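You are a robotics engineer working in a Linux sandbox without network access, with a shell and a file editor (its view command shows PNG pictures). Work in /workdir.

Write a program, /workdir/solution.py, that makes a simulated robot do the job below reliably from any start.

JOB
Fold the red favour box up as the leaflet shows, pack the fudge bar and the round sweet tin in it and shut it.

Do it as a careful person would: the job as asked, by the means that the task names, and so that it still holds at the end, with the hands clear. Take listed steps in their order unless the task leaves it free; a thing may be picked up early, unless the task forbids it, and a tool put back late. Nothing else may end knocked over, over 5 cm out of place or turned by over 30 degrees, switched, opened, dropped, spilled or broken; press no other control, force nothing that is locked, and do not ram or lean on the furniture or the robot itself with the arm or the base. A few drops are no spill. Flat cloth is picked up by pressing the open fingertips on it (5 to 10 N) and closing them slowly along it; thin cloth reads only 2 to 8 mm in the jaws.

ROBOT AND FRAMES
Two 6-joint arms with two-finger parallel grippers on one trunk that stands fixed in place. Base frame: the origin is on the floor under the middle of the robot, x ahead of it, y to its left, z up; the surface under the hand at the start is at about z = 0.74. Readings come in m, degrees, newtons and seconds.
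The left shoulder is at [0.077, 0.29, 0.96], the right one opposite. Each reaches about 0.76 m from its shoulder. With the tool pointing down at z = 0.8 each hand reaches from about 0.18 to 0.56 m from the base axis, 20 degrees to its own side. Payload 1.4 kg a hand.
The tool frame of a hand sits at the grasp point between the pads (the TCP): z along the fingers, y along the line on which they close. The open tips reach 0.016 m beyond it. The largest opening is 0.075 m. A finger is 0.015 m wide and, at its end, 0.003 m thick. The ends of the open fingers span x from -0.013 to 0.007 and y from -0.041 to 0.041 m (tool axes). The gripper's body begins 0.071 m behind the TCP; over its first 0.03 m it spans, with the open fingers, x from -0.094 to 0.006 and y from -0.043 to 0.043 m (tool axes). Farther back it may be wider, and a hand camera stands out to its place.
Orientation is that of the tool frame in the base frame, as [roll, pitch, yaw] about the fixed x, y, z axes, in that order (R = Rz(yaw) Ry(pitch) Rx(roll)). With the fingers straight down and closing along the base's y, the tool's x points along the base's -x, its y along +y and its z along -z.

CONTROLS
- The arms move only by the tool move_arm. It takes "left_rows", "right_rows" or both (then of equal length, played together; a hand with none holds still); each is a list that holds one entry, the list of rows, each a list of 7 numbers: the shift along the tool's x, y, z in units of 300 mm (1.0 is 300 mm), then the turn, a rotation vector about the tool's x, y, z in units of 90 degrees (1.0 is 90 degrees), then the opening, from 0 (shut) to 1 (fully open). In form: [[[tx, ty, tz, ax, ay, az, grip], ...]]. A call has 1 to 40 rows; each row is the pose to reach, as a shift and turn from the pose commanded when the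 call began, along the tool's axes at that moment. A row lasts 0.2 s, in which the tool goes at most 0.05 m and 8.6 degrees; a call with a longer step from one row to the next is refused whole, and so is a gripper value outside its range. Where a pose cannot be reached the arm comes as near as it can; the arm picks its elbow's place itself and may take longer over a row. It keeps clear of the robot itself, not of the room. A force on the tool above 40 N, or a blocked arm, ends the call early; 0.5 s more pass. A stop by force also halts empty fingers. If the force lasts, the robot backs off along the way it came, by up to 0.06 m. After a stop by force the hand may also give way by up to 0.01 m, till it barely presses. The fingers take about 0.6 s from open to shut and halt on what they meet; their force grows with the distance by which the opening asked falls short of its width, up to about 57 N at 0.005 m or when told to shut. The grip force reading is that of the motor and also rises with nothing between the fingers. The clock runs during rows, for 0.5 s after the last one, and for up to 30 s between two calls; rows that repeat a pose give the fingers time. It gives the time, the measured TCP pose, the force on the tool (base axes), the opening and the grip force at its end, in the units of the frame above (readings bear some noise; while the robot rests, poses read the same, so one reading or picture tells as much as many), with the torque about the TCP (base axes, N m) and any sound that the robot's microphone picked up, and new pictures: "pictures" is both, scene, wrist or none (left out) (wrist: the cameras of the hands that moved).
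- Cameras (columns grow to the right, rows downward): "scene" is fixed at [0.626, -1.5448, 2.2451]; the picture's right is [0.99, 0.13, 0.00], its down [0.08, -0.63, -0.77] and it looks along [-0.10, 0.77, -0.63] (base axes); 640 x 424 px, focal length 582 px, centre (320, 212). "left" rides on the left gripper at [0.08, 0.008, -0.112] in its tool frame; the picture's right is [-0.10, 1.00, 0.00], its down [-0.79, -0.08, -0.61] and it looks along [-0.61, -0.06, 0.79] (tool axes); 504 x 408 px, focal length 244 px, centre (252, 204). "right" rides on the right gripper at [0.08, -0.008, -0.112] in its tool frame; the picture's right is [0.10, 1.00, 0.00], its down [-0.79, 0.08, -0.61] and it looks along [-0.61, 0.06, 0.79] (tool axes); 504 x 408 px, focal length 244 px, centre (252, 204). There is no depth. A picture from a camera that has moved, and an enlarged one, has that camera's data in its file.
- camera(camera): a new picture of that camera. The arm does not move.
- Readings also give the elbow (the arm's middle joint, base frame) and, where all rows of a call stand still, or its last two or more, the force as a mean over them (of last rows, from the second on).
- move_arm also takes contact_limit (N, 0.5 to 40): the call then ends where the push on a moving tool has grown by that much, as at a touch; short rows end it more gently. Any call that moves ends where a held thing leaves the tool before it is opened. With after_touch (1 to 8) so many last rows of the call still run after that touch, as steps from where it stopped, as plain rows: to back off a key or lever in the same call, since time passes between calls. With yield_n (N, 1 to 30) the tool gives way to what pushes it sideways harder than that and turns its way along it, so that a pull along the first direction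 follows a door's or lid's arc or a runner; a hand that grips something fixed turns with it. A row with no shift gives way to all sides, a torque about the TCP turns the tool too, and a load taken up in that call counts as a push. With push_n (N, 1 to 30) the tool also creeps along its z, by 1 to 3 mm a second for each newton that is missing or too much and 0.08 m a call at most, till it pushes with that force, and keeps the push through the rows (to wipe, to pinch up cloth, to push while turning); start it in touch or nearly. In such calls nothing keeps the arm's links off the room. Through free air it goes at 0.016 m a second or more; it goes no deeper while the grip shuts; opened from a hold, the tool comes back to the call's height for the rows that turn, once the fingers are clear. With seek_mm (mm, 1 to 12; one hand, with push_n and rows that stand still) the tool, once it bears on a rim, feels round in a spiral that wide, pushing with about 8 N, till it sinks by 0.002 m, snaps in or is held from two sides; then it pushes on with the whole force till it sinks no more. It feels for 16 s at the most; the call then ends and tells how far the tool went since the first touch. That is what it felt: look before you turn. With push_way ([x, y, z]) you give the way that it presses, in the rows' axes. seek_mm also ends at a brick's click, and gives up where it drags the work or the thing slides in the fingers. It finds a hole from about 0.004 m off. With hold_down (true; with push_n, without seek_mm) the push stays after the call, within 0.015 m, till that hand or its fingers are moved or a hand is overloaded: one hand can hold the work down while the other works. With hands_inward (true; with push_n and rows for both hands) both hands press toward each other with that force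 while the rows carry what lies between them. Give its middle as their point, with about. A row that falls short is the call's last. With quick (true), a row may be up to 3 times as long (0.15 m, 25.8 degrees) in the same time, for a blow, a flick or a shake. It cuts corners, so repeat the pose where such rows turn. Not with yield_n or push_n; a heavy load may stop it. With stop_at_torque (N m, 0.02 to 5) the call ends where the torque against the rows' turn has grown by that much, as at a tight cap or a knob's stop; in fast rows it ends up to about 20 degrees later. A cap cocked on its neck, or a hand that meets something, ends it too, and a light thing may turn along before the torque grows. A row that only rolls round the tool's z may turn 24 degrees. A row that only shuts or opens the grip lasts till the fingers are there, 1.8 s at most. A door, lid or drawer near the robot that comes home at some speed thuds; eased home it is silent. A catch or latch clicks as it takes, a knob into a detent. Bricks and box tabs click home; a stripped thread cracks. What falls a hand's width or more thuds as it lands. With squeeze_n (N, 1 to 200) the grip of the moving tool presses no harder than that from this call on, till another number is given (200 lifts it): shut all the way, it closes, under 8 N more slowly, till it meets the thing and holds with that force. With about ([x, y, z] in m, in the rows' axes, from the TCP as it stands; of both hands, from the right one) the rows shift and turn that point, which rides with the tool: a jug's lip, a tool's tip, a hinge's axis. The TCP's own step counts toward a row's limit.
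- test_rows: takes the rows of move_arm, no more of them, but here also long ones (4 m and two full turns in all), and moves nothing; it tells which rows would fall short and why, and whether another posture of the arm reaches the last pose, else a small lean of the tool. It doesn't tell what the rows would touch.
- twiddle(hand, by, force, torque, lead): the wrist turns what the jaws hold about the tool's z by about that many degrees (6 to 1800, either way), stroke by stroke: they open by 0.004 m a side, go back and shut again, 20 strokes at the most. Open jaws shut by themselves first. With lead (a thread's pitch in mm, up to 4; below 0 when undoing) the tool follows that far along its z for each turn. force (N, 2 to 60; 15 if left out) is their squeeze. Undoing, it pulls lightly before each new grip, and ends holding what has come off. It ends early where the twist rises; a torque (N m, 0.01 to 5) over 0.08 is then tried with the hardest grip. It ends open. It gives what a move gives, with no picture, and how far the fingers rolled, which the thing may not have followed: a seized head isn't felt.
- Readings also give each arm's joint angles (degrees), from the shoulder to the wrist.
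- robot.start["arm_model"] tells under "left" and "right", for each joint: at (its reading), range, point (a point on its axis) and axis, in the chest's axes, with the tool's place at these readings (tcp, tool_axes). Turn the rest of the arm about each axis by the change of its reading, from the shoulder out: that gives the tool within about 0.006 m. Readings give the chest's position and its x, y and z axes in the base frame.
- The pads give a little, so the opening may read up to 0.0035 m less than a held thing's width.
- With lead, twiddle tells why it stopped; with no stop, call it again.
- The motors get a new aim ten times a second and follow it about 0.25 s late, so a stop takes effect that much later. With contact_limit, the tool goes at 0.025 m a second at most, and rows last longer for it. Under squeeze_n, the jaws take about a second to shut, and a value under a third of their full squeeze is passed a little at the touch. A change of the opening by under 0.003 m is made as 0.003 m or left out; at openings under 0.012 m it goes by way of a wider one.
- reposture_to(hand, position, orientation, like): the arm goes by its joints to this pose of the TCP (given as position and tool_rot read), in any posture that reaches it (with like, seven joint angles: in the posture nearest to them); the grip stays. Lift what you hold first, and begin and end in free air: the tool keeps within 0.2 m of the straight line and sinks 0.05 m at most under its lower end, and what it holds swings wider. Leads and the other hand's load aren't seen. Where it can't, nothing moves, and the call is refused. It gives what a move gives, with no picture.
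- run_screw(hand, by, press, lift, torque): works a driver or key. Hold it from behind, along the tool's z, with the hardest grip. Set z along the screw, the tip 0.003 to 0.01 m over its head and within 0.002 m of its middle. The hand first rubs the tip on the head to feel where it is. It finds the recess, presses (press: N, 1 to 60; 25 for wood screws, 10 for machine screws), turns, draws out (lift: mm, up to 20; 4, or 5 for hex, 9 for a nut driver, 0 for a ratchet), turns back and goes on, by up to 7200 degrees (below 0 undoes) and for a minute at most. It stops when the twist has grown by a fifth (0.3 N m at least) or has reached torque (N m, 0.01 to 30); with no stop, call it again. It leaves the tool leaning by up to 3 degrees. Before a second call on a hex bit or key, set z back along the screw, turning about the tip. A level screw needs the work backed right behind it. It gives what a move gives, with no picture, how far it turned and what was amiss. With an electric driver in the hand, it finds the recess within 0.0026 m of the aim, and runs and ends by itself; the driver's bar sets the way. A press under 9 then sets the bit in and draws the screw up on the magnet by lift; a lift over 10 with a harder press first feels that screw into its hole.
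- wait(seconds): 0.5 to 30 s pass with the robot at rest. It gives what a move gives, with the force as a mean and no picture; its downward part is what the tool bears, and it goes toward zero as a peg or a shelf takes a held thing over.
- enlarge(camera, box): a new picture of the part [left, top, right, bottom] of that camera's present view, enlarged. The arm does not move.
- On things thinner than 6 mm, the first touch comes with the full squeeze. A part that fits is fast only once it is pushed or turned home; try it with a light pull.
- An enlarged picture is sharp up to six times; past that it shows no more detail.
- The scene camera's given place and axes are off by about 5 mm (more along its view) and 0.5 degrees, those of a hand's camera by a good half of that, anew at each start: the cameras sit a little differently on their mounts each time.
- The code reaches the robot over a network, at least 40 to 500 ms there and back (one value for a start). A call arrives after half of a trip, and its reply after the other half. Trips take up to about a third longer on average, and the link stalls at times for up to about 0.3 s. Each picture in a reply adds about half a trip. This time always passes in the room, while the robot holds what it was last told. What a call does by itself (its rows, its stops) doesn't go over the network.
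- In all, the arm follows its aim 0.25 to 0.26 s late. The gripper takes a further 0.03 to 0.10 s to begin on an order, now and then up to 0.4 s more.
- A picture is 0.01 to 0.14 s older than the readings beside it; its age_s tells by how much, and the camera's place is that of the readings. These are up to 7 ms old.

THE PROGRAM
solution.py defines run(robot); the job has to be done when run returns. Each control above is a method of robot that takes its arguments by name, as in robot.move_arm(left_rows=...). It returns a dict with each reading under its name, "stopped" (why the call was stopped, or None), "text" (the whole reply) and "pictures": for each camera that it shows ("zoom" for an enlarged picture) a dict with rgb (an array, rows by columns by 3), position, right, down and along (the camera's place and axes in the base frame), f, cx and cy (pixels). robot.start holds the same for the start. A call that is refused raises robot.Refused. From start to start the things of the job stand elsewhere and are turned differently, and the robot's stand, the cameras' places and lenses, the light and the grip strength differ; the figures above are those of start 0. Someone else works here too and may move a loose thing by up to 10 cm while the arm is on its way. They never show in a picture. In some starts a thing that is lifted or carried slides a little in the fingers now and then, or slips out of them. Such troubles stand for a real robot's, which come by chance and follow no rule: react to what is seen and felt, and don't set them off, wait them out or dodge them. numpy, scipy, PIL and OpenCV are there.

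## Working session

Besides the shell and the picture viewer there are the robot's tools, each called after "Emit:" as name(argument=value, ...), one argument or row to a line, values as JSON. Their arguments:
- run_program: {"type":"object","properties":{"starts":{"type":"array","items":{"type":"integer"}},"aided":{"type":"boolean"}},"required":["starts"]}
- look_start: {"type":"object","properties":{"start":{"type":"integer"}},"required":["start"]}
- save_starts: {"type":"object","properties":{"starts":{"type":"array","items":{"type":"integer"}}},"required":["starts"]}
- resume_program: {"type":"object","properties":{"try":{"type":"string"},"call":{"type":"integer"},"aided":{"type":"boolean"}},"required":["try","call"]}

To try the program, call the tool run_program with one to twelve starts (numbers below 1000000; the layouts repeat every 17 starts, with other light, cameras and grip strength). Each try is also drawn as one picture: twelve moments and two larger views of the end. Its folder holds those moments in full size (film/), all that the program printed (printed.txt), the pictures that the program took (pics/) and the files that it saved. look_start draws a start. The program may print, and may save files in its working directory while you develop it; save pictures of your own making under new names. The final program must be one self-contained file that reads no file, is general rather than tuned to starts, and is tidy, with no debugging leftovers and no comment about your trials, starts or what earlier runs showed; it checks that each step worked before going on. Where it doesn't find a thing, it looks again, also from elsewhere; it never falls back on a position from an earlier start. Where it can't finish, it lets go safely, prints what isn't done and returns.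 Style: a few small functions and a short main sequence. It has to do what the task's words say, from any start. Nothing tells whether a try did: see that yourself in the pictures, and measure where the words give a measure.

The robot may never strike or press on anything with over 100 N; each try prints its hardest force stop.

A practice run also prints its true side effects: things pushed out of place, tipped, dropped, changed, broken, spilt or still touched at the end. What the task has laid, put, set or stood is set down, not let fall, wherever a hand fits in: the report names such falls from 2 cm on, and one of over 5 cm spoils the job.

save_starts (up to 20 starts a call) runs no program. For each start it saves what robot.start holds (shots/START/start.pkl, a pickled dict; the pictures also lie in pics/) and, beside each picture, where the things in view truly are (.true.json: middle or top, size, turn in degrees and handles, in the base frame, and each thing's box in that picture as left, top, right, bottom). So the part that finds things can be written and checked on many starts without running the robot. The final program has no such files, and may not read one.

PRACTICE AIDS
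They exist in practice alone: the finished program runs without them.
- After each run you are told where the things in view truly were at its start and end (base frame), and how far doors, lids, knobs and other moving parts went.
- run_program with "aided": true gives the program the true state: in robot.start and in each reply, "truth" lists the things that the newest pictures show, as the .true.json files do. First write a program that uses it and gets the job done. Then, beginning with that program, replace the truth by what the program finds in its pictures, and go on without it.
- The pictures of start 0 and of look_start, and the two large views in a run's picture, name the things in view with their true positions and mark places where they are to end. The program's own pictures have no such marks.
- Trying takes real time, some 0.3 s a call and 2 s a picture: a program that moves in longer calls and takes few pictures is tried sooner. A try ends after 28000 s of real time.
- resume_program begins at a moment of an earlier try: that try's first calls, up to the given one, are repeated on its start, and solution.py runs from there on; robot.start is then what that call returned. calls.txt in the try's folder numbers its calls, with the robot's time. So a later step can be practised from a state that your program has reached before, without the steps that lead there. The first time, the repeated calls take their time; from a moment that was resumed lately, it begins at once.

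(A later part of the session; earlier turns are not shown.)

Emit:
run_program(
  starts=[20,21,22,28,30,31,32,33],
  aided=true,
)

```text
start 20: the program ran to its end; ended at 1012 s after 523 calls; force stops 0; side effects: none; picture: runs/074_start20/film.png
truly, at the start (base frame, m): red favour box middle [0.285, -0.061, 0.741], turned -72.0 degrees; fudge bar middle [0.325, -0.537, 0.758], turned -53.0 degrees; red favour box inside top [0.289, -0.059, 0.743], turned -72.0 degrees; round sweet tin middle [0.414, -0.48, 0.759], turned -57.0 degrees; red favour box left inner wall middle [0.22, 0.141, 0.741], turned to 0.0 degrees (shut 90.0, open 0.0); sweets parts board middle [0.367, -0.51, 0.744], turned -57.0 degrees; red favour box left back ear middle [0.336, 0.098, 0.741], turned to 0.0 degrees (shut 90.0, open 0.0); red favour box left wall top middle [0.231, 0.108, 0.741], turned to 0.0 degrees (shut 90.0, open 0.0); red favour box left lid wing middle [0.436, 0.116, 0.741], turned to 0.0 degrees (shut 90.0, open 0.0); red favour box left outer wall middle [0.242, 0.074, 0.741], turned to 0.0 degrees (shut 90.0, open 0.0); red favour box right front ear middle [0.234, -0.219, 0.741], turned to -0.0 degrees (shut 90.0, open 0.0); red favour box right inner wall middle [0.35, -0.262, 0.741], turned to 0.0 degrees (shut 90.0, open 0.0); red favour box left front ear middle [0.151, 0.038, 0.741], turned to -0.0 degrees (shut 90.0, open 0.0); red favour box right wall top middle [0.34, -0.229, 0.741], turned to 0.0 degrees (shut 90.0, open 0.0); red favour box lid middle [0.472, 0.0, 0.741], turned to 0.0 degrees (shut 90.0, open 0.0); red favour box back wall middle [0.379, -0.03, 0.741], turned to -0.0 degrees (shut 90.0, open 0.0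)
truly, at the end (base frame, m): red favour box left wall top middle [0.33, 0.215, 0.806], turned to 92.6 degrees (shut 90.0, open 0.0); red favour box left outer wall middle [0.328, 0.218, 0.774], turned to 89.6 degrees (shut 90.0, open 0.0); red favour box left lid wing middle [0.335, 0.209, 0.78], turned to 89.1 degrees (shut 90.0, open 0.0); red favour box left inner wall middle [0.333, 0.212, 0.774], turned to 86.8 degrees (shut 90.0, open 0.0); red favour box lid middle [0.399, 0.136, 0.804], turned to 90.9 degrees (shut 90.0, open 0.0); red favour box back wall middle [0.449, 0.178, 0.774], turned to 91.2 degrees (shut 90.0, open 0.0); red favour box right wall top middle [0.468, 0.056, 0.806], turned to 92.2 degrees (shut 90.0, open 0.0); red favour box tuck flap middle [0.351, 0.094, 0.773], turned to 88.8 degrees (shut 90.0, open 0.0); red favour box front wall middle [0.348, 0.092, 0.774], turned to 89.2 degrees (shut 90.0, open 0.0); red favour box right lid wing middle [0.462, 0.061, 0.78], turned to 89.1 degrees (shut 90.0, open 0.0); red favour box right outer wall middle [0.47, 0.053, 0.774], turned to 89.6 degrees (shut 90.0, open 0.0); red favour box right inner wall middle [0.465, 0.059, 0.774], turned to 87.1 degrees (shut 90.0, open 0.0); sweets parts board middle [0.367, -0.51, 0.744], turned -57.0 degrees
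truly, parts that move: red favour box left inner wall turns from 90 (shut) to 0 (open) degrees: 0 at the start, 0 to 107.2 on the way, 86.8 at the end; red favour box left back ear turns from 90 (shut) to 0 (open) degrees: 0 at the start, -0.2 to 97.2 on the way, 89.6 at the end; red favour box left wall top turns from 90 (shut) to 0 (open) degrees: 0 at the start, 0 to 98.5 on the way, 92.6 at the end; red favour box left lid wing turns from 90 (shut) to 0 (open) degrees: 0 at the start, -1.5 to 89.1 on the way, 89.1 at the end; red favour box left outer wall turns from 90 (shut) to 0 (open) degrees: 0 at the start, 0 to 90.4 on the way, 89.6 at the end; red favour box right front ear turns from 90 (shut) to 0 (open) degrees: -0 at the start, -1.1 to 90 on the way, 89.6 at the end; red favour box right inner wall turns from 90 (shut) to 0 (open) degrees: 0 at the start, 0 to 110.8 on the way, 87.1 at the end; red favour box left front ear turns from 90 (shut) to 0 (open) degrees: -0 at the start, -1.4 to 90 on the way, 89.6 at the end

start 21: the program ran to its end; ended at 148 s after 89 calls; force stops 0; side effects: none; picture: runs/074_start21/film.png
truly, at the start (base frame, m): red favour box middle [0.262, 0.148, 0.741], turned -34.0 degrees; fudge bar middle [0.612, -0.092, 0.758], turned -109.0 degrees; red favour box inside top [0.265, 0.151, 0.743], turned -34.0 degrees; round sweet tin middle [0.708, -0.133, 0.759], turned -113.0 degrees; red favour box back wall middle [0.318, 0.23, 0.741], turned to -0.0 degrees (shut 90.0, open 0.0); red favour box right outer wall middle [0.379, 0.068, 0.741], turned to 0.0 degrees (shut 90.0, open 0.0); red favour box front wall middle [0.207, 0.066, 0.741], turned to 0.0 degrees (shut 90.0, open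 0.0); red favour box right back ear middle [0.429, 0.153, 0.741], turned to 0.0 degrees (shut 90.0, open 0.0); red favour box right wall top middle [0.409, 0.048, 0.741], turned to 0.0 degrees (shut 90.0, open 0.0); red favour box right front ear middle [0.319, -0.009, 0.741], turned to -0.0 degrees (shut 90.0, open 0.0); red favour box left outer wall middle [0.146, 0.227, 0.741], turned to 0.0 degrees (shut 90.0, open 0.0); red favour box lid middle [0.373, 0.31, 0.741], turned to -0.0 degrees (shut 90.0, open 0.0); red favour box left back ear middle [0.206, 0.305, 0.741], turned to 0.0 degrees (shut 90.0, open 0.0); red favour box right inner wall middle [0.438, 0.028, 0.741], turned to 0.0 degrees (shut 90.0, open 0.0); red favour box right lid wing middle [0.474, 0.243, 0.741], turned to 0.0 degrees (shut 90.0, open 0.0); red favour box left front ear middle [0.096, 0.143, 0.741], turned to -0.0 degrees (shut 90.0, open 0.0)
truly, at the end (base frame, m): red favour box middle [0.262, 0.148, 0.741], turned -34.0 degrees; fudge bar middle [0.612, -0.092, 0.758], turned -109.0 degrees; red favour box inside top [0.265, 0.151, 0.743], turned -34.0 degrees; round sweet tin middle [0.708, -0.133, 0.759], turned -113.0 degrees; red favour box left lid wing middle [0.274, 0.38, 0.741], turned to 0.0 degrees (shut 90.0, open 0.0); red favour box lid middle [0.373, 0.31, 0.741], turned to -0.0 degrees (shut 90.0, open 0.0); red favour box left back ear middle [0.206, 0.305, 0.741], turned to 0.0 degrees (shut 90.0, open 0.0); red favour box back wall middle [0.318, 0.23, 0.741], turned to -0.0 degrees (shut 90.0, open 0.0); red favour box tuck flap middle [0.426, 0.388, 0.741], turned to -0.0 degrees (shut 90.0, open 0.0); red favour box left outer wall middle [0.146,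 0.227, 0.741], turned to 0.0 degrees (shut 90.0, open 0.0); red favour box right lid wing middle [0.474, 0.243, 0.741], turned to 0.0 degrees (shut 90.0, open 0.0); red favour box left inner wall middle [0.087, 0.267, 0.741], turned to 0.0 degrees (shut 90.0, open 0.0); red favour box right back ear middle [0.429, 0.153, 0.741], turned to 0.0 degrees (shut 90.0, open 0.0); red favour box left front ear middle [0.096, 0.143, 0.741], turned to -0.0 degrees (shut 90.0, open 0.0); red favour box right outer wall middle [0.379, 0.068, 0.741], turned to 0.0 degrees (shut 90.0, open 0.0); red favour box front wall middle [0.207, 0.066, 0.741], turned to 0.0 degrees (shut 90.0, open 0.0)
truly, parts that move: red favour box back wall turns from 90 (shut) to 0 (open) degrees: -0 at the start, -0 to -0 on the way, -0 at the end; red favour box right outer wall turns from 90 (shut) to 0 (open) degrees: 0 at the start, 0 to 0 on the way, 0 at the end; red favour box front wall turns from 90 (shut) to 0 (open) degrees: 0 at the start, 0 to 0 on the way, 0 at the end; red favour box right back ear turns from 90 (shut) to 0 (open) degrees: 0 at the start, 0 to 0 on the way, 0 at the end; red favour box right wall top turns from 90 (shut) to 0 (open) degrees: 0 at the start, 0 to 0 on the way, 0 at the end; red favour box right front ear turns from 90 (shut) to 0 (open) degrees: -0 at the start, -0 to -0 on the way, -0 at the end; red favour box left outer wall turns from 90 (shut) to 0 (open) degrees: 0 at the start, 0 to 0 on the way, 0 at the end; red favour box lid turns from 90 (shut) to 0 (open) degrees: -0 at the start, -0 to -0 on the way, -0 at the end

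start 22: the program ran to its end; ended at 1040 s after 555 calls; force stops 0; side effects: none; picture: runs/074_start22/film.png
truly, at the start (base frame, m): red favour box middle [0.261, 0.248, 0.741], turned -32.0 degrees; fudge bar middle [0.459, -0.063, 0.758], turned -174.0 degrees; red favour box inside top [0.263, 0.252, 0.743], turned -32.0 degrees; round sweet tin middle [0.463, -0.168, 0.759], turned -178.0 degrees; red favour box back wall middle [0.313, 0.332, 0.741], turned to -0.0 degrees (shut 90.0, open 0.0); red favour box right back ear middle [0.427, 0.26, 0.741], turned to 0.0 degrees (shut 90.0, open 0.0); red favour box right outer wall middle [0.381, 0.174, 0.741], turned to 0.0 degrees (shut 90.0, open 0.0); red favour box lid middle [0.365, 0.415, 0.741], turned to 0.0 degrees (shut 90.0, open 0.0); red favour box front wall middle [0.209, 0.164, 0.741], turned to 0.0 degrees (shut 90.0, open 0.0); red favour box left back ear middle [0.198, 0.402, 0.741], turned to 0.0 degrees (shut 90.0, open 0.0); red favour box right wall top middle [0.411, 0.155, 0.741], turned to 0.0 degrees (shut 90.0, open 0.0); red favour box right lid wing middle [0.468, 0.352, 0.741], turned to 0.0 degrees (shut 90.0, open 0.0); red favour box left outer wall middle [0.141, 0.323, 0.741], turned to 0.0 degrees (shut 90.0, open 0.0); red favour box right front ear middle [0.324, 0.094, 0.741], turned to -0.0 degrees (shut 90.0, open 0.0); red favour box right inner wall middle [0.441, 0.136, 0.741], turned to 0.0 degrees (shut 90.0, open 0.0); red favour box left lid wing middle [0.262, 0.48, 0.741], turned to 0.0 degrees (shut 90.0, open 0.0)
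truly, at the end (base frame, m): red favour box left wall top middle [0.314, 0.219, 0.806], turned to 92.5 degrees (shut 90.0, open 0.0); red favour box left outer wall middle [0.312, 0.222, 0.774], turned to 89.6 degrees (shut 90.0, open 0.0); red favour box left lid wing middle [0.319, 0.213, 0.78], turned to 89.1 degrees (shut 90.0, open 0.0); red favour box left inner wall middle [0.316, 0.216, 0.774], turned to 86.9 degrees (shut 90.0, open 0.0); red favour box lid middle [0.382, 0.139, 0.804], turned to 90.9 degrees (shut 90.0, open 0.0); sweets parts board middle [0.463, -0.113, 0.744], turned -179.0 degrees; red favour box back wall middle [0.432, 0.182, 0.774], turned to 91.2 degrees (shut 90.0, open 0.0); red favour box right wall top middle [0.45, 0.059, 0.806], turned to 91.5 degrees (shut 90.0, open 0.0); red favour box front wall middle [0.331, 0.096, 0.774], turned to 89.2 degrees (shut 90.0, open 0.0); red favour box right lid wing middle [0.445, 0.065, 0.78], turned to 89.1 degrees (shut 90.0, open 0.0); red favour box right outer wall middle [0.452, 0.056, 0.774], turned to 89.6 degrees (shut 90.0, open 0.0); red favour box right inner wall middle [0.447, 0.062, 0.774], turned to 87.9 degrees (shut 90.0, open 0.0); leaflet middle [0.534, 0.6, 0.873], turned -49.0 degrees
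truly, parts that move: red favour box back wall turns from 90 (shut) to 0 (open) degrees: -0 at the start, -0.1 to 122.5 on the way, 91.2 at the end; red favour box right back ear turns from 90 (shut) to 0 (open) degrees: 0 at the start, 0 to 124.1 on the way, 89.6 at the end; red favour box right outer wall turns from 90 (shut) to 0 (open) degrees: 0 at the start, -0.1 to 90.4 on the way, 89.6 at the end; red favour box lid turns from 90 (shut) to 0 (open) degrees: 0 at the start, -1.5 to 90.9 on the way, 90.9 at the end; red favour box front wall turns from 90 (shut) to 0 (open) degrees: 0 at the start, 0 to 135.7 on the way, 89.2 at the end; red favour box left back ear turns from 90 (shut) to 0 (open) degrees: 0 at the start, 0 to 89.9 on the way, 89.6 at the end; red favour box right wall top turns from 90 (shut) to 0 (open) degrees: 0 at the start, -0.4 to 96.1 on the way, 91.5 at the end; red favour box right lid wing turns from 90 (shut) to 0 (open) degrees: 0 at the start, -1.7 to 89.1 on the way, 89.1 at the end

start 28: the program ran to its end; ended at 886 s after 510 calls; force stops 0; side effects: none; picture: runs/074_start28/film.png
truly, at the start (base frame, m): red favour box middle [0.367, 0.196, 0.741], turned -89.0 degrees; fudge bar middle [0.439, -0.191, 0.758], turned 132.0 degrees; red favour box inside top [0.371, 0.196, 0.743], turned -89.0 degrees; round sweet tin middle [0.356, -0.255, 0.759], turned 128.0 degrees; shredded paper tuft middle [0.278, -0.616, 0.983], turned -60.0 degrees; left small pail handle middle [0.297, -0.658, 0.929], turned to -0.0 degrees (shut 0.0, open 266.0); small tin pail middle [0.262, -0.678, 0.925], turned -60.0 degrees; red favour box back wall middle [0.466, 0.197, 0.741], turned to -0.0 degrees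 (shut 90.0, open 0.0); red favour box front wall middle [0.268, 0.194, 0.741], turned to 0.0 degrees (shut 90.0, open 0.0); red favour box left outer wall middle [0.365, 0.337, 0.741], turned to 0.0 degrees (shut 90.0, open 0.0); red favour box left back ear middle [0.463, 0.332, 0.741], turned to 0.0 degrees (shut 90.0, open 0.0); red favour box left front ear middle [0.268, 0.329, 0.741], turned to -0.0 degrees (shut 90.0, open 0.0); red favour box right outer wall middle [0.369, 0.055, 0.741], turned to 0.0 degrees (shut 90.0, open 0.0); red favour box left wall top middle [0.365, 0.373, 0.741], turned to 0.0 degrees (shut 90.0, open 0.0); red favour box right back ear middle [0.466, 0.062, 0.741], turned to 0.0 degrees (shut 90.0, open 0.0); red favour box right front ear middle [0.271, 0.06, 0.741], turned to -0.0 degrees (shut 90.0, open 0.0)
truly, at the end (base frame, m): red favour box left wall top middle [0.324, 0.206, 0.806], turned to 93.1 degrees (shut 90.0, open 0.0); red favour box left outer wall middle [0.322, 0.209, 0.774], turned to 89.6 degrees (shut 90.0, open 0.0); red favour box left lid wing middle [0.329, 0.2, 0.78], turned to 89.1 degrees (shut 90.0, open 0.0); red favour box left inner wall middle [0.327, 0.203, 0.774], turned to 86.2 degrees (shut 90.0, open 0.0); sweets parts board middle [0.4, -0.221, 0.744], turned 128.0 degrees; red favour box lid middle [0.391, 0.125, 0.804], turned to 90.9 degrees (shut 90.0, open 0.0); red favour box back wall middle [0.442, 0.166, 0.774], turned to 91.2 degrees (shut 90.0, open 0.0); red favour box right wall top middle [0.458, 0.043, 0.806], turned to 92.1 degrees (shut 90.0, open 0.0); red favour box front wall middle [0.339, 0.082, 0.774], turned to 89.2 degrees (shut 90.0, open 0.0); red favour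 box right lid wing middle [0.452, 0.049, 0.78], turned to 89.1 degrees (shut 90.0, open 0.0); red favour box right outer wall middle [0.46, 0.041, 0.774], turned to 89.6 degrees (shut 90.0, open 0.0); red favour box right inner wall middle [0.455, 0.046, 0.774], turned to 87.2 degrees (shut 90.0, open 0.0)
truly, parts that move: left small pail handle turns from 0 (shut) to 266 (open) degrees: -0 at the start, -0 to -0 on the way, -0 at the end; red favour box back wall turns from 90 (shut) to 0 (open) degrees: -0 at the start, -0.1 to 123 on the way, 91.2 at the end; red favour box front wall turns from 90 (shut) to 0 (open) degrees: 0 at the start, 0 to 135.9 on the way, 89.2 at the end; red favour box left outer wall turns from 90 (shut) to 0 (open) degrees: 0 at the start, 0 to 90 on the way, 89.6 at the end; red favour box left back ear turns from 90 (shut) to 0 (open) degrees: 0 at the start, 0 to 89.7 on the way, 89.6 at the end; red favour box left front ear turns from 90 (shut) to 0 (open) degrees: -0 at the start, -1.9 to 89.7 on the way, 89.6 at the end; red favour box right outer wall turns from 90 (shut) to 0 (open) degrees: 0 at the start, -0.1 to 90.4 on the way, 89.6 at the end; red favour box left wall top turns from 90 (shut) to 0 (open) degrees: 0 at the start, 0 to 98.2 on the way, 93.1 at the end

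start 30: the program ran to its end; ended at 947 s after 532 calls; force stops 0; side effects: none; picture: runs/074_start30/film.png
truly, at the start (base frame, m): red favour box middle [0.354, 0.257, 0.741], turned -62.0 degrees; fudge bar middle [0.577, -0.054, 0.758], turned -26.0 degrees; red favour box inside top [0.358, 0.259, 0.743], turned -62.0 degrees; round sweet tin middle [0.629, 0.037, 0.759], turned -30.0 degrees; red favour box front wall middle [0.267, 0.211, 0.741], turned to 0.0 degrees (shut 90.0, open 0.0); red favour box left outer wall middle [0.288, 0.381, 0.741], turned to 0.0 degrees (shut 90.0, open 0.0); red favour box back wall middle [0.442, 0.304, 0.741], turned to -0.0 degrees (shut 90.0, open 0.0); red favour box left front ear middle [0.204, 0.33, 0.741], turned to -0.0 degrees (shut 90.0, open 0.0); red favour box left wall top middle [0.271, 0.413, 0.741], turned to 0.0 degrees (shut 90.0, open 0.0); red favour box left back ear middle [0.377, 0.422, 0.741], turned to 0.0 degrees (shut 90.0, open 0.0); red favour box left inner wall middle [0.254, 0.444, 0.741], turned to 0.0 degrees (shut 90.0, open 0.0); red favour box right outer wall middle [0.421, 0.133, 0.741], turned to 0.0 degrees (shut 90.0, open 0.0); red favour box right front ear middle [0.332, 0.092, 0.741], turned to -0.0 degrees (shut 90.0, open 0.0); red favour box right back ear middle [0.504, 0.185, 0.741], turned to 0.0 degrees (shut 90.0, open 0.0); red favour box lid middle [0.527, 0.35, 0.741], turned to 0.0 degrees (shut 90.0, open 0.0); red favour box right wall top middle [0.438, 0.101, 0.741], turned to 0.0 degrees (shut 90.0, open 0.0)
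truly, at the end (base frame, m): red favour box left wall top middle [0.329, 0.218, 0.806], turned to 92.4 degrees (shut 90.0, open 0.0); red favour box left outer wall middle [0.326, 0.22, 0.774], turned to 89.6 degrees (shut 90.0, open 0.0); red favour box left lid wing middle [0.333, 0.211, 0.78], turned to 89.1 degrees (shut 90.0, open 0.0); red favour box left inner wall middle [0.331, 0.215, 0.774], turned to 87.0 degrees (shut 90.0, open 0.0); red favour box lid middle [0.397, 0.138, 0.804], turned to 90.9 degrees (shut 90.0, open 0.0); red favour box back wall middle [0.447, 0.18, 0.774], turned to 91.2 degrees (shut 90.0, open 0.0); red favour box right wall top middle [0.465, 0.057, 0.806], turned to 92.6 degrees (shut 90.0, open 0.0); red favour box front wall middle [0.346, 0.094, 0.774], turned to 89.2 degrees (shut 90.0, open 0.0); red favour box tuck flap middle [0.348, 0.096, 0.773], turned to 88.8 degrees (shut 90.0, open 0.0); red favour box right lid wing middle [0.46, 0.063, 0.78], turned to 89.1 degrees (shut 90.0, open 0.0); red favour box right outer wall middle [0.467, 0.055, 0.774], turned to 89.6 degrees (shut 90.0, open 0.0); red favour box right inner wall middle [0.463, 0.06, 0.774], turned to 86.8 degrees (shut 90.0, open 0.0); sweets parts board middle [0.602, -0.014, 0.744], turned -30.0 degrees
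truly, parts that move: red favour box front wall turns from 90 (shut) to 0 (open) degrees: 0 at the start, 0 to 136.1 on the way, 89.2 at the end; red favour box left outer wall turns from 90 (shut) to 0 (open) degrees: 0 at the start, 0 to 90.4 on the way, 89.6 at the end; red favour box back wall turns from 90 (shut) to 0 (open) degrees: -0 at the start, -0.1 to 122.6 on the way, 91.2 at the end; red favour box left front ear turns from 90 (shut) to 0 (open) degrees: -0 at the start, -2.2 to 90 on the way, 89.6 at the end; red favour box left wall top turns from 90 (shut) to 0 (open) degrees: 0 at the start, 0 to 98.3 on the way, 92.4 at the end; red favour box left back ear turns from 90 (shut) to 0 (open) degrees: 0 at the start, 0 to 90 on the way, 89.6 at the end; red favour box left inner wall turns from 90 (shut) to 0 (open) degrees: 0 at the start, 0 to 109.3 on the way, 87 at the end; red favour box right outer wall turns from 90 (shut) to 0 (open) degrees: 0 at the start, -0.1 to 90.4 on the way, 89.6 at the end

start 31: the program ran to its end; ended at 936 s after 480 calls; force stops 0; side effects: none; picture: runs/074_start31/film.png
truly, at the start (base frame, m): red favour box middle [0.358, 0.186, 0.741], turned -72.0 degrees; fudge bar middle [0.646, -0.065, 0.758], turned -151.0 degrees; red favour box inside top [0.362, 0.187, 0.743], turned -72.0 degrees; round sweet tin middle [0.691, -0.16, 0.759], turned -155.0 degrees; red favour box front wall middle [0.264, 0.155, 0.741], turned to 0.0 degrees (shut 90.0, open 0.0); red favour box left outer wall middle [0.314, 0.32, 0.741], turned to 0.0 degrees (shut 90.0, open 0.0); red favour box back wall middle [0.452, 0.216, 0.741], turned to -0.0 degrees (shut 90.0, open 0.0); red favour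 box left front ear middle [0.223, 0.284, 0.741], turned to -0.0 degrees (shut 90.0, open 0.0); red favour box left wall top middle [0.303, 0.354, 0.741], turned to 0.0 degrees (shut 90.0, open 0.0); red favour box left back ear middle [0.409, 0.344, 0.741], turned to 0.0 degrees (shut 90.0, open 0.0); red favour box left inner wall middle [0.292, 0.387, 0.741], turned to 0.0 degrees (shut 90.0, open 0.0); red favour box right outer wall middle [0.402, 0.052, 0.741], turned to 0.0 degrees (shut 90.0, open 0.0); red favour box right front ear middle [0.307, 0.027, 0.741], turned to -0.0 degrees (shut 90.0, open 0.0); red favour box right back ear middle [0.493, 0.088, 0.741], turned to 0.0 degrees (shut 90.0, open 0.0); red favour box right wall top middle [0.413, 0.017, 0.741], turned to 0.0 degrees (shut 90.0, open 0.0); red favour box lid middle [0.545, 0.247, 0.741], turned to 0.0 degrees (shut 90.0, open 0.0)
truly, at the end (base frame, m): red favour box left wall top middle [0.317, 0.207, 0.806], turned to 92.4 degrees (shut 90.0, open 0.0); red favour box left outer wall middle [0.315, 0.209, 0.774], turned to 89.6 degrees (shut 90.0, open 0.0); red favour box left lid wing middle [0.322, 0.2, 0.78], turned to 89.1 degrees (shut 90.0, open 0.0); red favour box left inner wall middle [0.32, 0.204, 0.774], turned to 86.9 degrees (shut 90.0, open 0.0); red favour box lid middle [0.385, 0.126, 0.804], turned to 90.8 degrees (shut 90.0, open 0.0); red favour box back wall middle [0.435, 0.168, 0.774], turned to 91.2 degrees (shut 90.0, open 0.0); red favour box right wall top middle [0.452, 0.045, 0.806], turned to 92.1 degrees (shut 90.0, open 0.0); red favour box front wall middle [0.333, 0.083, 0.774], turned to 89.2 degrees (shut 90.0, open 0.0); red favour box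 tuck flap middle [0.336, 0.085, 0.773], turned to 88.9 degrees (shut 90.0, open 0.0); red favour box right lid wing middle [0.447, 0.051, 0.78], turned to 89.1 degrees (shut 90.0, open 0.0); red favour box right outer wall middle [0.454, 0.043, 0.774], turned to 89.6 degrees (shut 90.0, open 0.0); red favour box right inner wall middle [0.45, 0.048, 0.774], turned to 87.3 degrees (shut 90.0, open 0.0)
truly, parts that move: red favour box front wall turns from 90 (shut) to 0 (open) degrees: 0 at the start, 0 to 135.5 on the way, 89.2 at the end; red favour box left outer wall turns from 90 (shut) to 0 (open) degrees: 0 at the start, 0 to 90.4 on the way, 89.6 at the end; red favour box back wall turns from 90 (shut) to 0 (open) degrees: -0 at the start, -0.1 to 122.6 on the way, 91.2 at the end; red favour box left front ear turns from 90 (shut) to 0 (open) degrees: -0 at the start, -1.5 to 90 on the way, 89.6 at the end; red favour box left wall top turns from 90 (shut) to 0 (open) degrees: 0 at the start, 0 to 97.3 on the way, 92.4 at the end; red favour box left back ear turns from 90 (shut) to 0 (open) degrees: 0 at the start, 0 to 90 on the way, 89.6 at the end; red favour box left inner wall turns from 90 (shut) to 0 (open) degrees: 0 at the start, 0 to 110 on the way, 86.9 at the end; red favour box right outer wall turns from 90 (shut) to 0 (open) degrees: 0 at the start, -0.1 to 90.4 on the way, 89.6 at the end

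start 32: the program ran to its end; ended at 204 s after 126 calls; force stops 1, the hardest at 44 N; side effects: none; picture: runs/074_start32/film.png
truly, at the start (base frame, m): red favour box middle [0.346, 0.249, 0.741], turned -38.0 degrees; fudge bar middle [0.623, -0.015, 0.758], turned -164.0 degrees; red favour box inside top [0.348, 0.252, 0.743], turned -38.0 degrees; round sweet tin middle [0.645, -0.118, 0.759], turned -168.0 degrees; red favour box front wall middle [0.286, 0.171, 0.741], turned to 0.0 degrees (shut 90.0, open 0.0); red favour box right outer wall middle [0.457, 0.163, 0.741], turned to 0.0 degrees (shut 90.0, open 0.0); red favour box back wall middle [0.407, 0.327, 0.741], turned to -0.0 degrees (shut 90.0, open 0.0); red favour box right front ear middle [0.393, 0.089, 0.741], turned to -0.0 degrees (shut 90.0, open 0.0); red favour box right wall top middle [0.486, 0.141, 0.741], turned to 0.0 degrees (shut 90.0, open 0.0); red favour box right back ear middle [0.513, 0.244, 0.741], turned to 0.0 degrees (shut 90.0, open 0.0); red favour box left outer wall middle [0.235, 0.335, 0.741], turned to 0.0 degrees (shut 90.0, open 0.0); red favour box left front ear middle [0.18, 0.254, 0.741], turned to -0.0 degrees (shut 90.0, open 0.0); red favour box right inner wall middle [0.514, 0.119, 0.741], turned to 0.0 degrees (shut 90.0, open 0.0); red favour box left back ear middle [0.299, 0.409, 0.741], turned to 0.0 degrees (shut 90.0, open 0.0); red favour box left wall top middle [0.206, 0.357, 0.741], turned to 0.0 degrees (shut 90.0, open 0.0); red favour box lid middle [0.466, 0.404, 0.741], turned to 0.0 degrees (shut 90.0, open 0.0)
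truly, at the end (base frame, m): red favour box middle [0.313, 0.452, 0.742], turned -45.0 degrees; fudge bar middle [0.623, -0.015, 0.758], turned -164.0 degrees; red favour box inside top [0.315, 0.454, 0.743], turned -45.0 degrees; round sweet tin middle [0.645, -0.118, 0.759], turned -168.0 degrees; red favour box left back ear middle [0.286, 0.616, 0.743], turned to 0.8 degrees (shut 90.0, open 0.0); red favour box left lid wing middle [0.366, 0.677, 0.747], turned to 1.2 degrees (shut 90.0, open 0.0); red favour box right front ear middle [0.348, 0.296, 0.767], turned to -0.3 degrees (shut 90.0, open 0.0); red favour box left wall top middle [0.187, 0.577, 0.742], turned to 0.6 degrees (shut 90.0, open 0.0); red favour box left outer wall middle [0.213, 0.551, 0.742], turned to 0.5 degrees (shut 90.0, open 0.0); red favour box left inner wall middle [0.162, 0.602, 0.744], turned to 0.7 degrees (shut 90.0, open 0.0); red favour box back wall middle [0.383, 0.522, 0.743], turned to 3.2 degrees (shut 90.0, open 0.0); red favour box lid middle [0.451, 0.591, 0.747], turned to -1.1 degrees (shut 90.0, open 0.0); red favour box left front ear middle [0.157, 0.487, 0.767], turned to -1.1 degrees (shut 90.0, open 0.0); red favour box front wall middle [0.252, 0.391, 0.768], turned to 53.6 degrees (shut 90.0, open 0.0); red favour box right inner wall middle [0.463, 0.302, 0.743], turned to 0.6 degrees (shut 90.0, open 0.0); red favour box right wall top middle [0.438, 0.327, 0.742], turned to 0.7 degrees (shut 90.0, open 0.0)
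truly, parts that move: red favour box front wall turns from 90 (shut) to 0 (open) degrees: 0 at the start, 0 to 106 on the way, 53.6 at the end; red favour box right outer wall turns from 90 (shut) to 0 (open) degrees: 0 at the start, -0.1 to 0.4 on the way, -0 at the end; red favour box back wall turns from 90 (shut) to 0 (open) degrees: -0 at the start, -0.1 to 10.6 on the way, 3.2 at the end; red favour box right front ear turns from 90 (shut) to 0 (open) degrees: -0 at the start, -0.3 to -0 on the way, -0.3 at the end; red favour box right wall top turns from 90 (shut) to 0 (open) degrees: 0 at the start, 0 to 0.7 on the way, 0.7 at the end; red favour box right back ear turns from 90 (shut) to 0 (open) degrees: 0 at the start, 0 to 1.2 on the way, 1.2 at the end; red favour box left outer wall turns from 90 (shut) to 0 (open) degrees: 0 at the start, -0.1 to 0.7 on the way, 0.5 at the end; red favour box left front ear turns from 90 (shut) to 0 (open) degrees: -0 at the start, -1.3 to -0 on the way, -1.1 at the end

start 33: the program ran to its end; ended at 1093 s after 565 calls; force stops 0; side effects: none; picture: runs/074_start33/film.png
truly, at the start (base frame, m): red favour box middle [0.415, 0.213, 0.741], turned -58.0 degrees; fudge bar middle [0.499, -0.256, 0.758], turned -5.0 degrees; red favour box inside top [0.419, 0.215, 0.743], turned -58.0 degrees; round sweet tin middle [0.515, -0.152, 0.759], turned -9.0 degrees; shredded paper tuft middle [0.378, -0.616, 0.983], turned -60.0 degrees; left small pail handle middle [0.397, -0.658, 0.929], turned to -0.0 degrees (shut 0.0, open 266.0); small tin pail middle [0.362, -0.678, 0.925], turned -60.0 degrees; red favour box front wall middle [0.331, 0.161, 0.741], turned to 0.0 degrees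 (shut 90.0, open 0.0); red favour box left front ear middle [0.261, 0.277, 0.741], turned to -0.0 degrees (shut 90.0, open 0.0); red favour box right front ear middle [0.403, 0.047, 0.741], turned to -0.0 degrees (shut 90.0, open 0.0); red favour box left outer wall middle [0.341, 0.333, 0.741], turned to 0.0 degrees (shut 90.0, open 0.0); red favour box left wall top middle [0.323, 0.364, 0.741], turned to 0.0 degrees (shut 90.0, open 0.0); red favour box right outer wall middle [0.489, 0.093, 0.741], turned to 0.0 degrees (shut 90.0, open 0.0); red favour box left inner wall middle [0.304, 0.394, 0.741], turned to 0.0 degrees (shut 90.0, open 0.0); red favour box back wall middle [0.5, 0.265, 0.741], turned to -0.0 degrees (shut 90.0, open 0.0); red favour box right wall top middle [0.508, 0.062, 0.741], turned to 0.0 degrees (shut 90.0, open 0.0)
truly, at the end (base frame, m): red favour box left wall top middle [0.325, 0.205, 0.806], turned to 93.1 degrees (shut 90.0, open 0.0); red favour box left outer wall middle [0.323, 0.207, 0.774], turned to 89.6 degrees (shut 90.0, open 0.0); red favour box left lid wing middle [0.33, 0.199, 0.78], turned to 89.1 degrees (shut 90.0, open 0.0); red favour box left inner wall middle [0.328, 0.202, 0.774], turned to 86.3 degrees (shut 90.0, open 0.0); red favour box lid middle [0.394, 0.125, 0.804], turned to 90.9 degrees (shut 90.0, open 0.0); red favour box back wall middle [0.444, 0.167, 0.774], turned to 91.2 degrees (shut 90.0, open 0.0); red favour box right wall top middle [0.461, 0.044, 0.806], turned to 92.2 degrees (shut 90.0, open 0.0); sweets parts board middle [0.507, -0.207, 0.744], turned -9.0 degrees; red favour box front wall middle [0.342, 0.081, 0.774], turned to 89.2 degrees (shut 90.0, open 0.0); red favour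 box tuck flap middle [0.345, 0.083, 0.773], turned to 88.8 degrees (shut 90.0, open 0.0); red favour box right lid wing middle [0.456, 0.05, 0.78], turned to 89.1 degrees (shut 90.0, open 0.0); red favour box right outer wall middle [0.464, 0.042, 0.774], turned to 89.6 degrees (shut 90.0, open 0.0); red favour box right inner wall middle [0.459, 0.047, 0.774], turned to 87.1 degrees (shut 90.0, open 0.0)
truly, parts that move: left small pail handle turns from 0 (shut) to 266 (open) degrees: -0 at the start, -0 to -0 on the way, -0 at the end; red favour box front wall turns from 90 (shut) to 0 (open) degrees: 0 at the start, 0 to 134.8 on the way, 89.2 at the end; red favour box left front ear turns from 90 (shut) to 0 (open) degrees: -0 at the start, -0.9 to 89.6 on the way, 89.6 at the end; red favour box right front ear turns from 90 (shut) to 0 (open) degrees: -0 at the start, -0.9 to 90.1 on the way, 89.6 at the end; red favour box left outer wall turns from 90 (shut) to 0 (open) degrees: 0 at the start, -0.1 to 90 on the way, 89.6 at the end; red favour box left wall top turns from 90 (shut) to 0 (open) degrees: 0 at the start, 0 to 98.4 on the way, 93.1 at the end; red favour box right outer wall turns from 90 (shut) to 0 (open) degrees: 0 at the start, -0.1 to 90.4 on the way, 89.6 at the end; red favour box left inner wall turns from 90 (shut) to 0 (open) degrees: 0 at the start, 0 to 108.1 on the way, 86.3 at the end
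```

```bash
cd /workdir/dev; ./brief 074
```

```text
== start20: sur45 front112 back159 ears216 sr272 sl315 wl341 [right lid wing is not folded far enough] wr403 tuck413 get413 toD431 p1460 p2487 shut519 end523 
== start21: [sweet tin is not to be seen] 3x[right cannot reach its work] ! FAILED: the right cannot reach its work 
== start22: sur45 front157 back211 ears259 sr323 sl375 wl402 wr438 tuck448 get448 toD466 p1494 p2520 shut551 end555 
== start28: sur45 front117 back163 ears209 sr263 sl307 wl334 wr370 tuck380 get380 toD398 [sweet tin is not in the] p1449 p2475 shut506 end510 
== start30: sur45 front117 back173 ears220 sr274 sl317 wl360 wr396 tuck406 get406 toD424 p1470 p2497 shut528 end532 
== start31: sur45 front100 back148 ears195 sr250 sl294 wl328 wr364 tuck374 get374 toD392 p1419 p2446 shut476 end480 
== start32: sur45 [left has not got the front wall] ! 90 look attempt 0.00** LOST d 26 -233 27 fw:35/42 bw:0/11 92 19 (left): at 44 N  [left was stopped on its way] 94 heard: thud 2x[left cannot reach its work] ! FAILED: the left cannot reach its work 
== start33: sur45 2x[left has not got the front wall] front163 back209 ears256 sr310 sl354 wl381 wr425 tuck435 get435 toD453 [fudge bar is not in the] p1504 p2530 shut561 end565 
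```

```bash
cd /workdir/runs; cut -c1-120 074_start21/log.txt | head -22; for s in 32 33; do echo s$s; grep -E 'ratchet_front|oop_fr|clench|ear_hands l|Trying' 074_start$s/log.txt | cut -c1-120 | head -$([ $s = 32 ] && echo 9 || echo 20); done
```

```text
+ 5 look look_round 0.85**  d 0 0 -1
+ 11 look look_round 0.86  d 0 0 -1
+ 15 look look_round 0.85  d 0 0 -1
+ 19 look look_round 0.86  d 0 0 -1
+ 23 look look_round 0.84  d 0 0 -1
+ 28 look look_round 0.86  d 0 0 -1
+ 32 look look_round 0.84  d 0 0 -1
+ 36 look look_round 0.85  d 0 0 -1
+ 40 look look_round 0.83  d 0 0 -1
! plan locate r 0:h6154
! plan locate r 0:h6154
! plan locate r 0:h8810
Trying again: the sweet tin is not to be seen.
. 42 ear_hands l -85 185 234 e -1 -1 -2 F 0 -1 1 w74.9/0 [262 148 -34] 
. 44 ear_hands r 218 -232 271 e 2 4 -2 F -2 0 0 w74.9/0  
+ 47 look attempt 0.86  d 1 1 -1
+ 52 look look_round 0.87  d 0 0 -1
Trying again: the right hand cannot reach its work.
. 54 ear_hands l -81 188 237 e 0 0 -1 F 0 0 2 w74.9/0  
!LIMIT right [133.1  96.9  60.8 -13.1  38.7 104.3]
. 56 ear_hands r 251 -256 303 e 8 5 -3 F -1 0 -2 w74.9/0  
+ 59 look attempt 0.87  d 0 0 -1
s32
+ 62 look ratchet_front 0.93  d 0 -1 0 fw:10/11
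+ 78 look ratchet_front 0.78  d 0 -1 0 fw:28/28
. 80 oop_front l 64 -93 11 e -2 0 0 F -2 1 0 w74.6/0  
. 81 oop_front l 69 -74 38 e 1 0 1 F -1 -2 -1 w6.1/7 [349 253 -36 z2 t1] fw:64 
. 82 clench l 69 -74 38 e 1 0 1 F 1 -1 -1 w6.1/7 [349 253 -36 z2 t2] 
. 83 clench l 69 -74 38 e 1 0 1 F 0 0 0 w6.1/7  
Trying again: the left hand has not got the front wall.
. 84 ear_hands l 67 -74 37 e -1 -1 -1 F 2 -1 -2 w21.1/0 [362 271 -35 z2 t1] fw:36 
Trying again: the left hand was stopped on its way.
s33
+ 73 look ratchet_front 0.96  d -1 -1 -1 fw:13/13
+ 90 look ratchet_front 0.89  d 0 0 0 fw:29/29
. 92 oop_front l 63 -93 8 e -4 -2 -2 F -1 0 1 w74.6/0  
. 93 oop_front l 69 -72 37 e 1 2 1 F -1 -2 0 w5.2/7 [410 217 -57 z3 t2] fw:65 bw:2 
. 94 clench l 69 -72 37 e 1 2 1 F -1 -1 0 w5.2/7  
. 95 clench l 69 -72 37 e 1 2 1 F -1 -1 1 w5.2/6  
Trying again: the left hand has not got the front wall.
. 96 ear_hands l 69 -72 38 e 1 0 1 F -1 0 -2 w20.3/0 [428 229 -56 z3 t2] fw:37 
Trying again: the left hand has not got the front wall.
. 112 ear_hands l -55 -55 28 e 0 0 -1 F -1 -2 2 w15.1/0  
. 143 oop_front l 64 -91 12 e -4 -2 -1 F -1 0 2 w74.9/0  
. 144 oop_front l 69 -72 35 e 1 2 1 F -1 -1 0 w2.1/54 [408 220 -56 z3 t2] fw:72 
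. 145 clench l 69 -72 35 e 1 2 1 F -1 -1 0 w2.1/54  
. 146 clench l 69 -72 35 e 1 2 1 F 0 -1 0 w2.1/54  bw:2 
. 296 clench r 105 4 16 e 0 4 4 F -4 3 5 w8.3/53  
. 297 clench r 105 4 16 e 0 4 4 F -3 2 4 w8.3/53  
. 339 clench l -105 1 12 e 0 1 0 F 0 2 1 w8.3/54  
. 340 clench l -105 1 12 e 0 1 0 F 0 3 2 w8.3/53 [378 185 -86] 
Trying again: the fudge bar is not in the hand.
. 472 ear_hands l -212 59 238 e 0 0 0 F 0 0 0 w74.9/0  
```

```bash
cd /workdir; cat > solution.py <<'E'
def run(robot):
    def g(*v,**k):
        r=robot.move_arm(left_rows=[[[0,0,0,0,0,0,x] for x in v]],**k)
        print(v,k,r['clock'],r['left_gripper_width'],r['left_grip_force'],[l for l in r['text'].split('\n') if not l.startswith(('clock','left_','right_','chest'))])
    print(robot.start['left_gripper_width'],[l for l in robot.start['text'].split('\n') if not l.startswith(('clock','left_','right_','chest'))])
    g(0,squeeze_n=50);g(0,0,0,0,0,0);g(0,squeeze_n=30);g(0,squeeze_n=200);g(.05);g(0);g(.02);g(.09,0,squeeze_n=50);g(.11);g(0,0,0)
E
```

```text
(no output)
```

Emit:
resume_program(
  try="074_start32",
  call=81,
)

```text
start 32: the program ran to its end; ended at 150 s after 10 calls; force stops 0; side effects: favour front is still touched; picture: runs/075_start32/film.png
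truly, at the start (base frame, m): red favour box middle [0.346, 0.249, 0.741], turned -38.0 degrees; fudge bar middle [0.623, -0.015, 0.758], turned -164.0 degrees; red favour box inside top [0.348, 0.252, 0.743], turned -38.0 degrees; round sweet tin middle [0.645, -0.118, 0.759], turned -168.0 degrees; red favour box front wall middle [0.286, 0.171, 0.741], turned to 0.0 degrees (shut 90.0, open 0.0); red favour box right outer wall middle [0.457, 0.163, 0.741], turned to 0.0 degrees (shut 90.0, open 0.0); red favour box back wall middle [0.407, 0.327, 0.741], turned to -0.0 degrees (shut 90.0, open 0.0); red favour box right front ear middle [0.393, 0.089, 0.741], turned to -0.0 degrees (shut 90.0, open 0.0); red favour box right wall top middle [0.486, 0.141, 0.741], turned to 0.0 degrees (shut 90.0, open 0.0); red favour box right back ear middle [0.513, 0.244, 0.741], turned to 0.0 degrees (shut 90.0, open 0.0); red favour box left outer wall middle [0.235, 0.335, 0.741], turned to 0.0 degrees (shut 90.0, open 0.0); red favour box left front ear middle [0.18, 0.254, 0.741], turned to -0.0 degrees (shut 90.0, open 0.0); red favour box right inner wall middle [0.514, 0.119, 0.741], turned to 0.0 degrees (shut 90.0, open 0.0); red favour box left back ear middle [0.299, 0.409, 0.741], turned to 0.0 degrees (shut 90.0, open 0.0); red favour box left wall top middle [0.206, 0.357, 0.741], turned to 0.0 degrees (shut 90.0, open 0.0); red favour box lid middle [0.466, 0.404, 0.741], turned to 0.0 degrees (shut 90.0, open 0.0)
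truly, at the end (base frame, m): red favour box middle [0.363, 0.269, 0.743], turned -37.0 degrees; fudge bar middle [0.623, -0.015, 0.758], turned -164.0 degrees; red favour box inside top [0.366, 0.272, 0.744], turned -37.0 degrees; round sweet tin middle [0.645, -0.118, 0.759], turned -168.0 degrees; red favour box front wall middle [0.311, 0.199, 0.768], turned to 49.1 degrees (shut 90.0, open 0.0); red favour box right front ear middle [0.42, 0.119, 0.768], turned to 0.0 degrees (shut 90.0, open 0.0); red favour box right outer wall middle [0.477, 0.185, 0.743], turned to 0.0 degrees (shut 90.0, open 0.0); red favour box right wall top middle [0.505, 0.163, 0.743], turned to -0.0 degrees (shut 90.0, open 0.0); red favour box right inner wall middle [0.534, 0.142, 0.743], turned to -0.0 degrees (shut 90.0, open 0.0); red favour box left front ear middle [0.203, 0.279, 0.768], turned to -0.0 degrees (shut 90.0, open 0.0); red favour box back wall middle [0.422, 0.348, 0.742], turned to 0.9 degrees (shut 90.0, open 0.0); red favour box right back ear middle [0.53, 0.267, 0.742], turned to 0.2 degrees (shut 90.0, open 0.0); red favour box left outer wall middle [0.25, 0.353, 0.743], turned to 0.0 degrees (shut 90.0, open 0.0); red favour box left wall top middle [0.221, 0.374, 0.743], turned to -0.0 degrees (shut 90.0, open 0.0); red favour box left back ear middle [0.313, 0.428, 0.742], turned to 0.0 degrees (shut 90.0, open 0.0); red favour box left inner wall middle [0.193, 0.395, 0.743], turned to 0.0 degrees (shut 90.0, open 0.0)
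truly, parts that move: red favour box front wall turns from 90 (shut) to 0 (open) degrees: 0 at the start, 0 to 72.6 on the way, 49.1 at the end; red favour box right outer wall turns from 90 (shut) to 0 (open) degrees: 0 at the start, 0 to 0.4 on the way, 0 at the end; red favour box back wall turns from 90 (shut) to 0 (open) degrees: -0 at the start, -0.1 to 1.5 on the way, 0.9 at the end; red favour box right front ear turns from 90 (shut) to 0 (open) degrees: -0 at the start, -0 to -0 on the way, 0 at the end; red favour box right wall top turns from 90 (shut) to 0 (open) degrees: 0 at the start, 0 to 0 on the way, -0 at the end; red favour box right back ear turns from 90 (shut) to 0 (open) degrees: 0 at the start, 0 to 0.2 on the way, 0.2 at the end; red favour box left outer wall turns from 90 (shut) to 0 (open) degrees: 0 at the start, 0 to 0.1 on the way, 0 at the end; red favour box left front ear turns from 90 (shut) to 0 (open) degrees: -0 at the start, -0 to -0 on the way, -0 at the end
0.0061 ["left joints allow a turn about the tool's z of: [110.0, -130.0]"]
(0,) {'squeeze_n': 50} 129.5 0.0061 7.2 ["left joints allow a turn about the tool's z of: [110.0, -130.0]"]
(0, 0, 0, 0, 0, 0) {} 131.4 0.0061 7.2 ["left joints allow a turn about the tool's z of: [110.0, -130.0]"]
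(0,) {'squeeze_n': 30} 132.8 0.0026 33.2 ["left joints allow a turn about the tool's z of: [110.0, -130.0]"]
(0,) {'squeeze_n': 200} 133.6 0.0026 32.6 ["left joints allow a turn about the tool's z of: [110.0, -130.0]"]
(0.05,) {} 134.9 0.0048 7.2 ["left joints allow a turn about the tool's z of: [110.0, -130.0]"]
(0,) {} 140.6 0.0048 7.8 ["left joints allow a turn about the tool's z of: [110.0, -130.0]"]
(0.02,) {} 142.0 0.003 12.6 ["left joints allow a turn about the tool's z of: [110.0, -130.0]"]
(0.09, 0) {'squeeze_n': 50} 143.2 0.0027 50.3 ["left joints allow a turn about the tool's z of: [110.0, -130.0]"]
(0.11,) {} 144.3 0.009 7.2 ["left joints allow a turn about the tool's z of: [110.0, -130.0]"]
(0, 0, 0) {} 150.3 0.0088 7.7 ["left joints allow a turn about the tool's z of: [110.0, -130.0]"]
```

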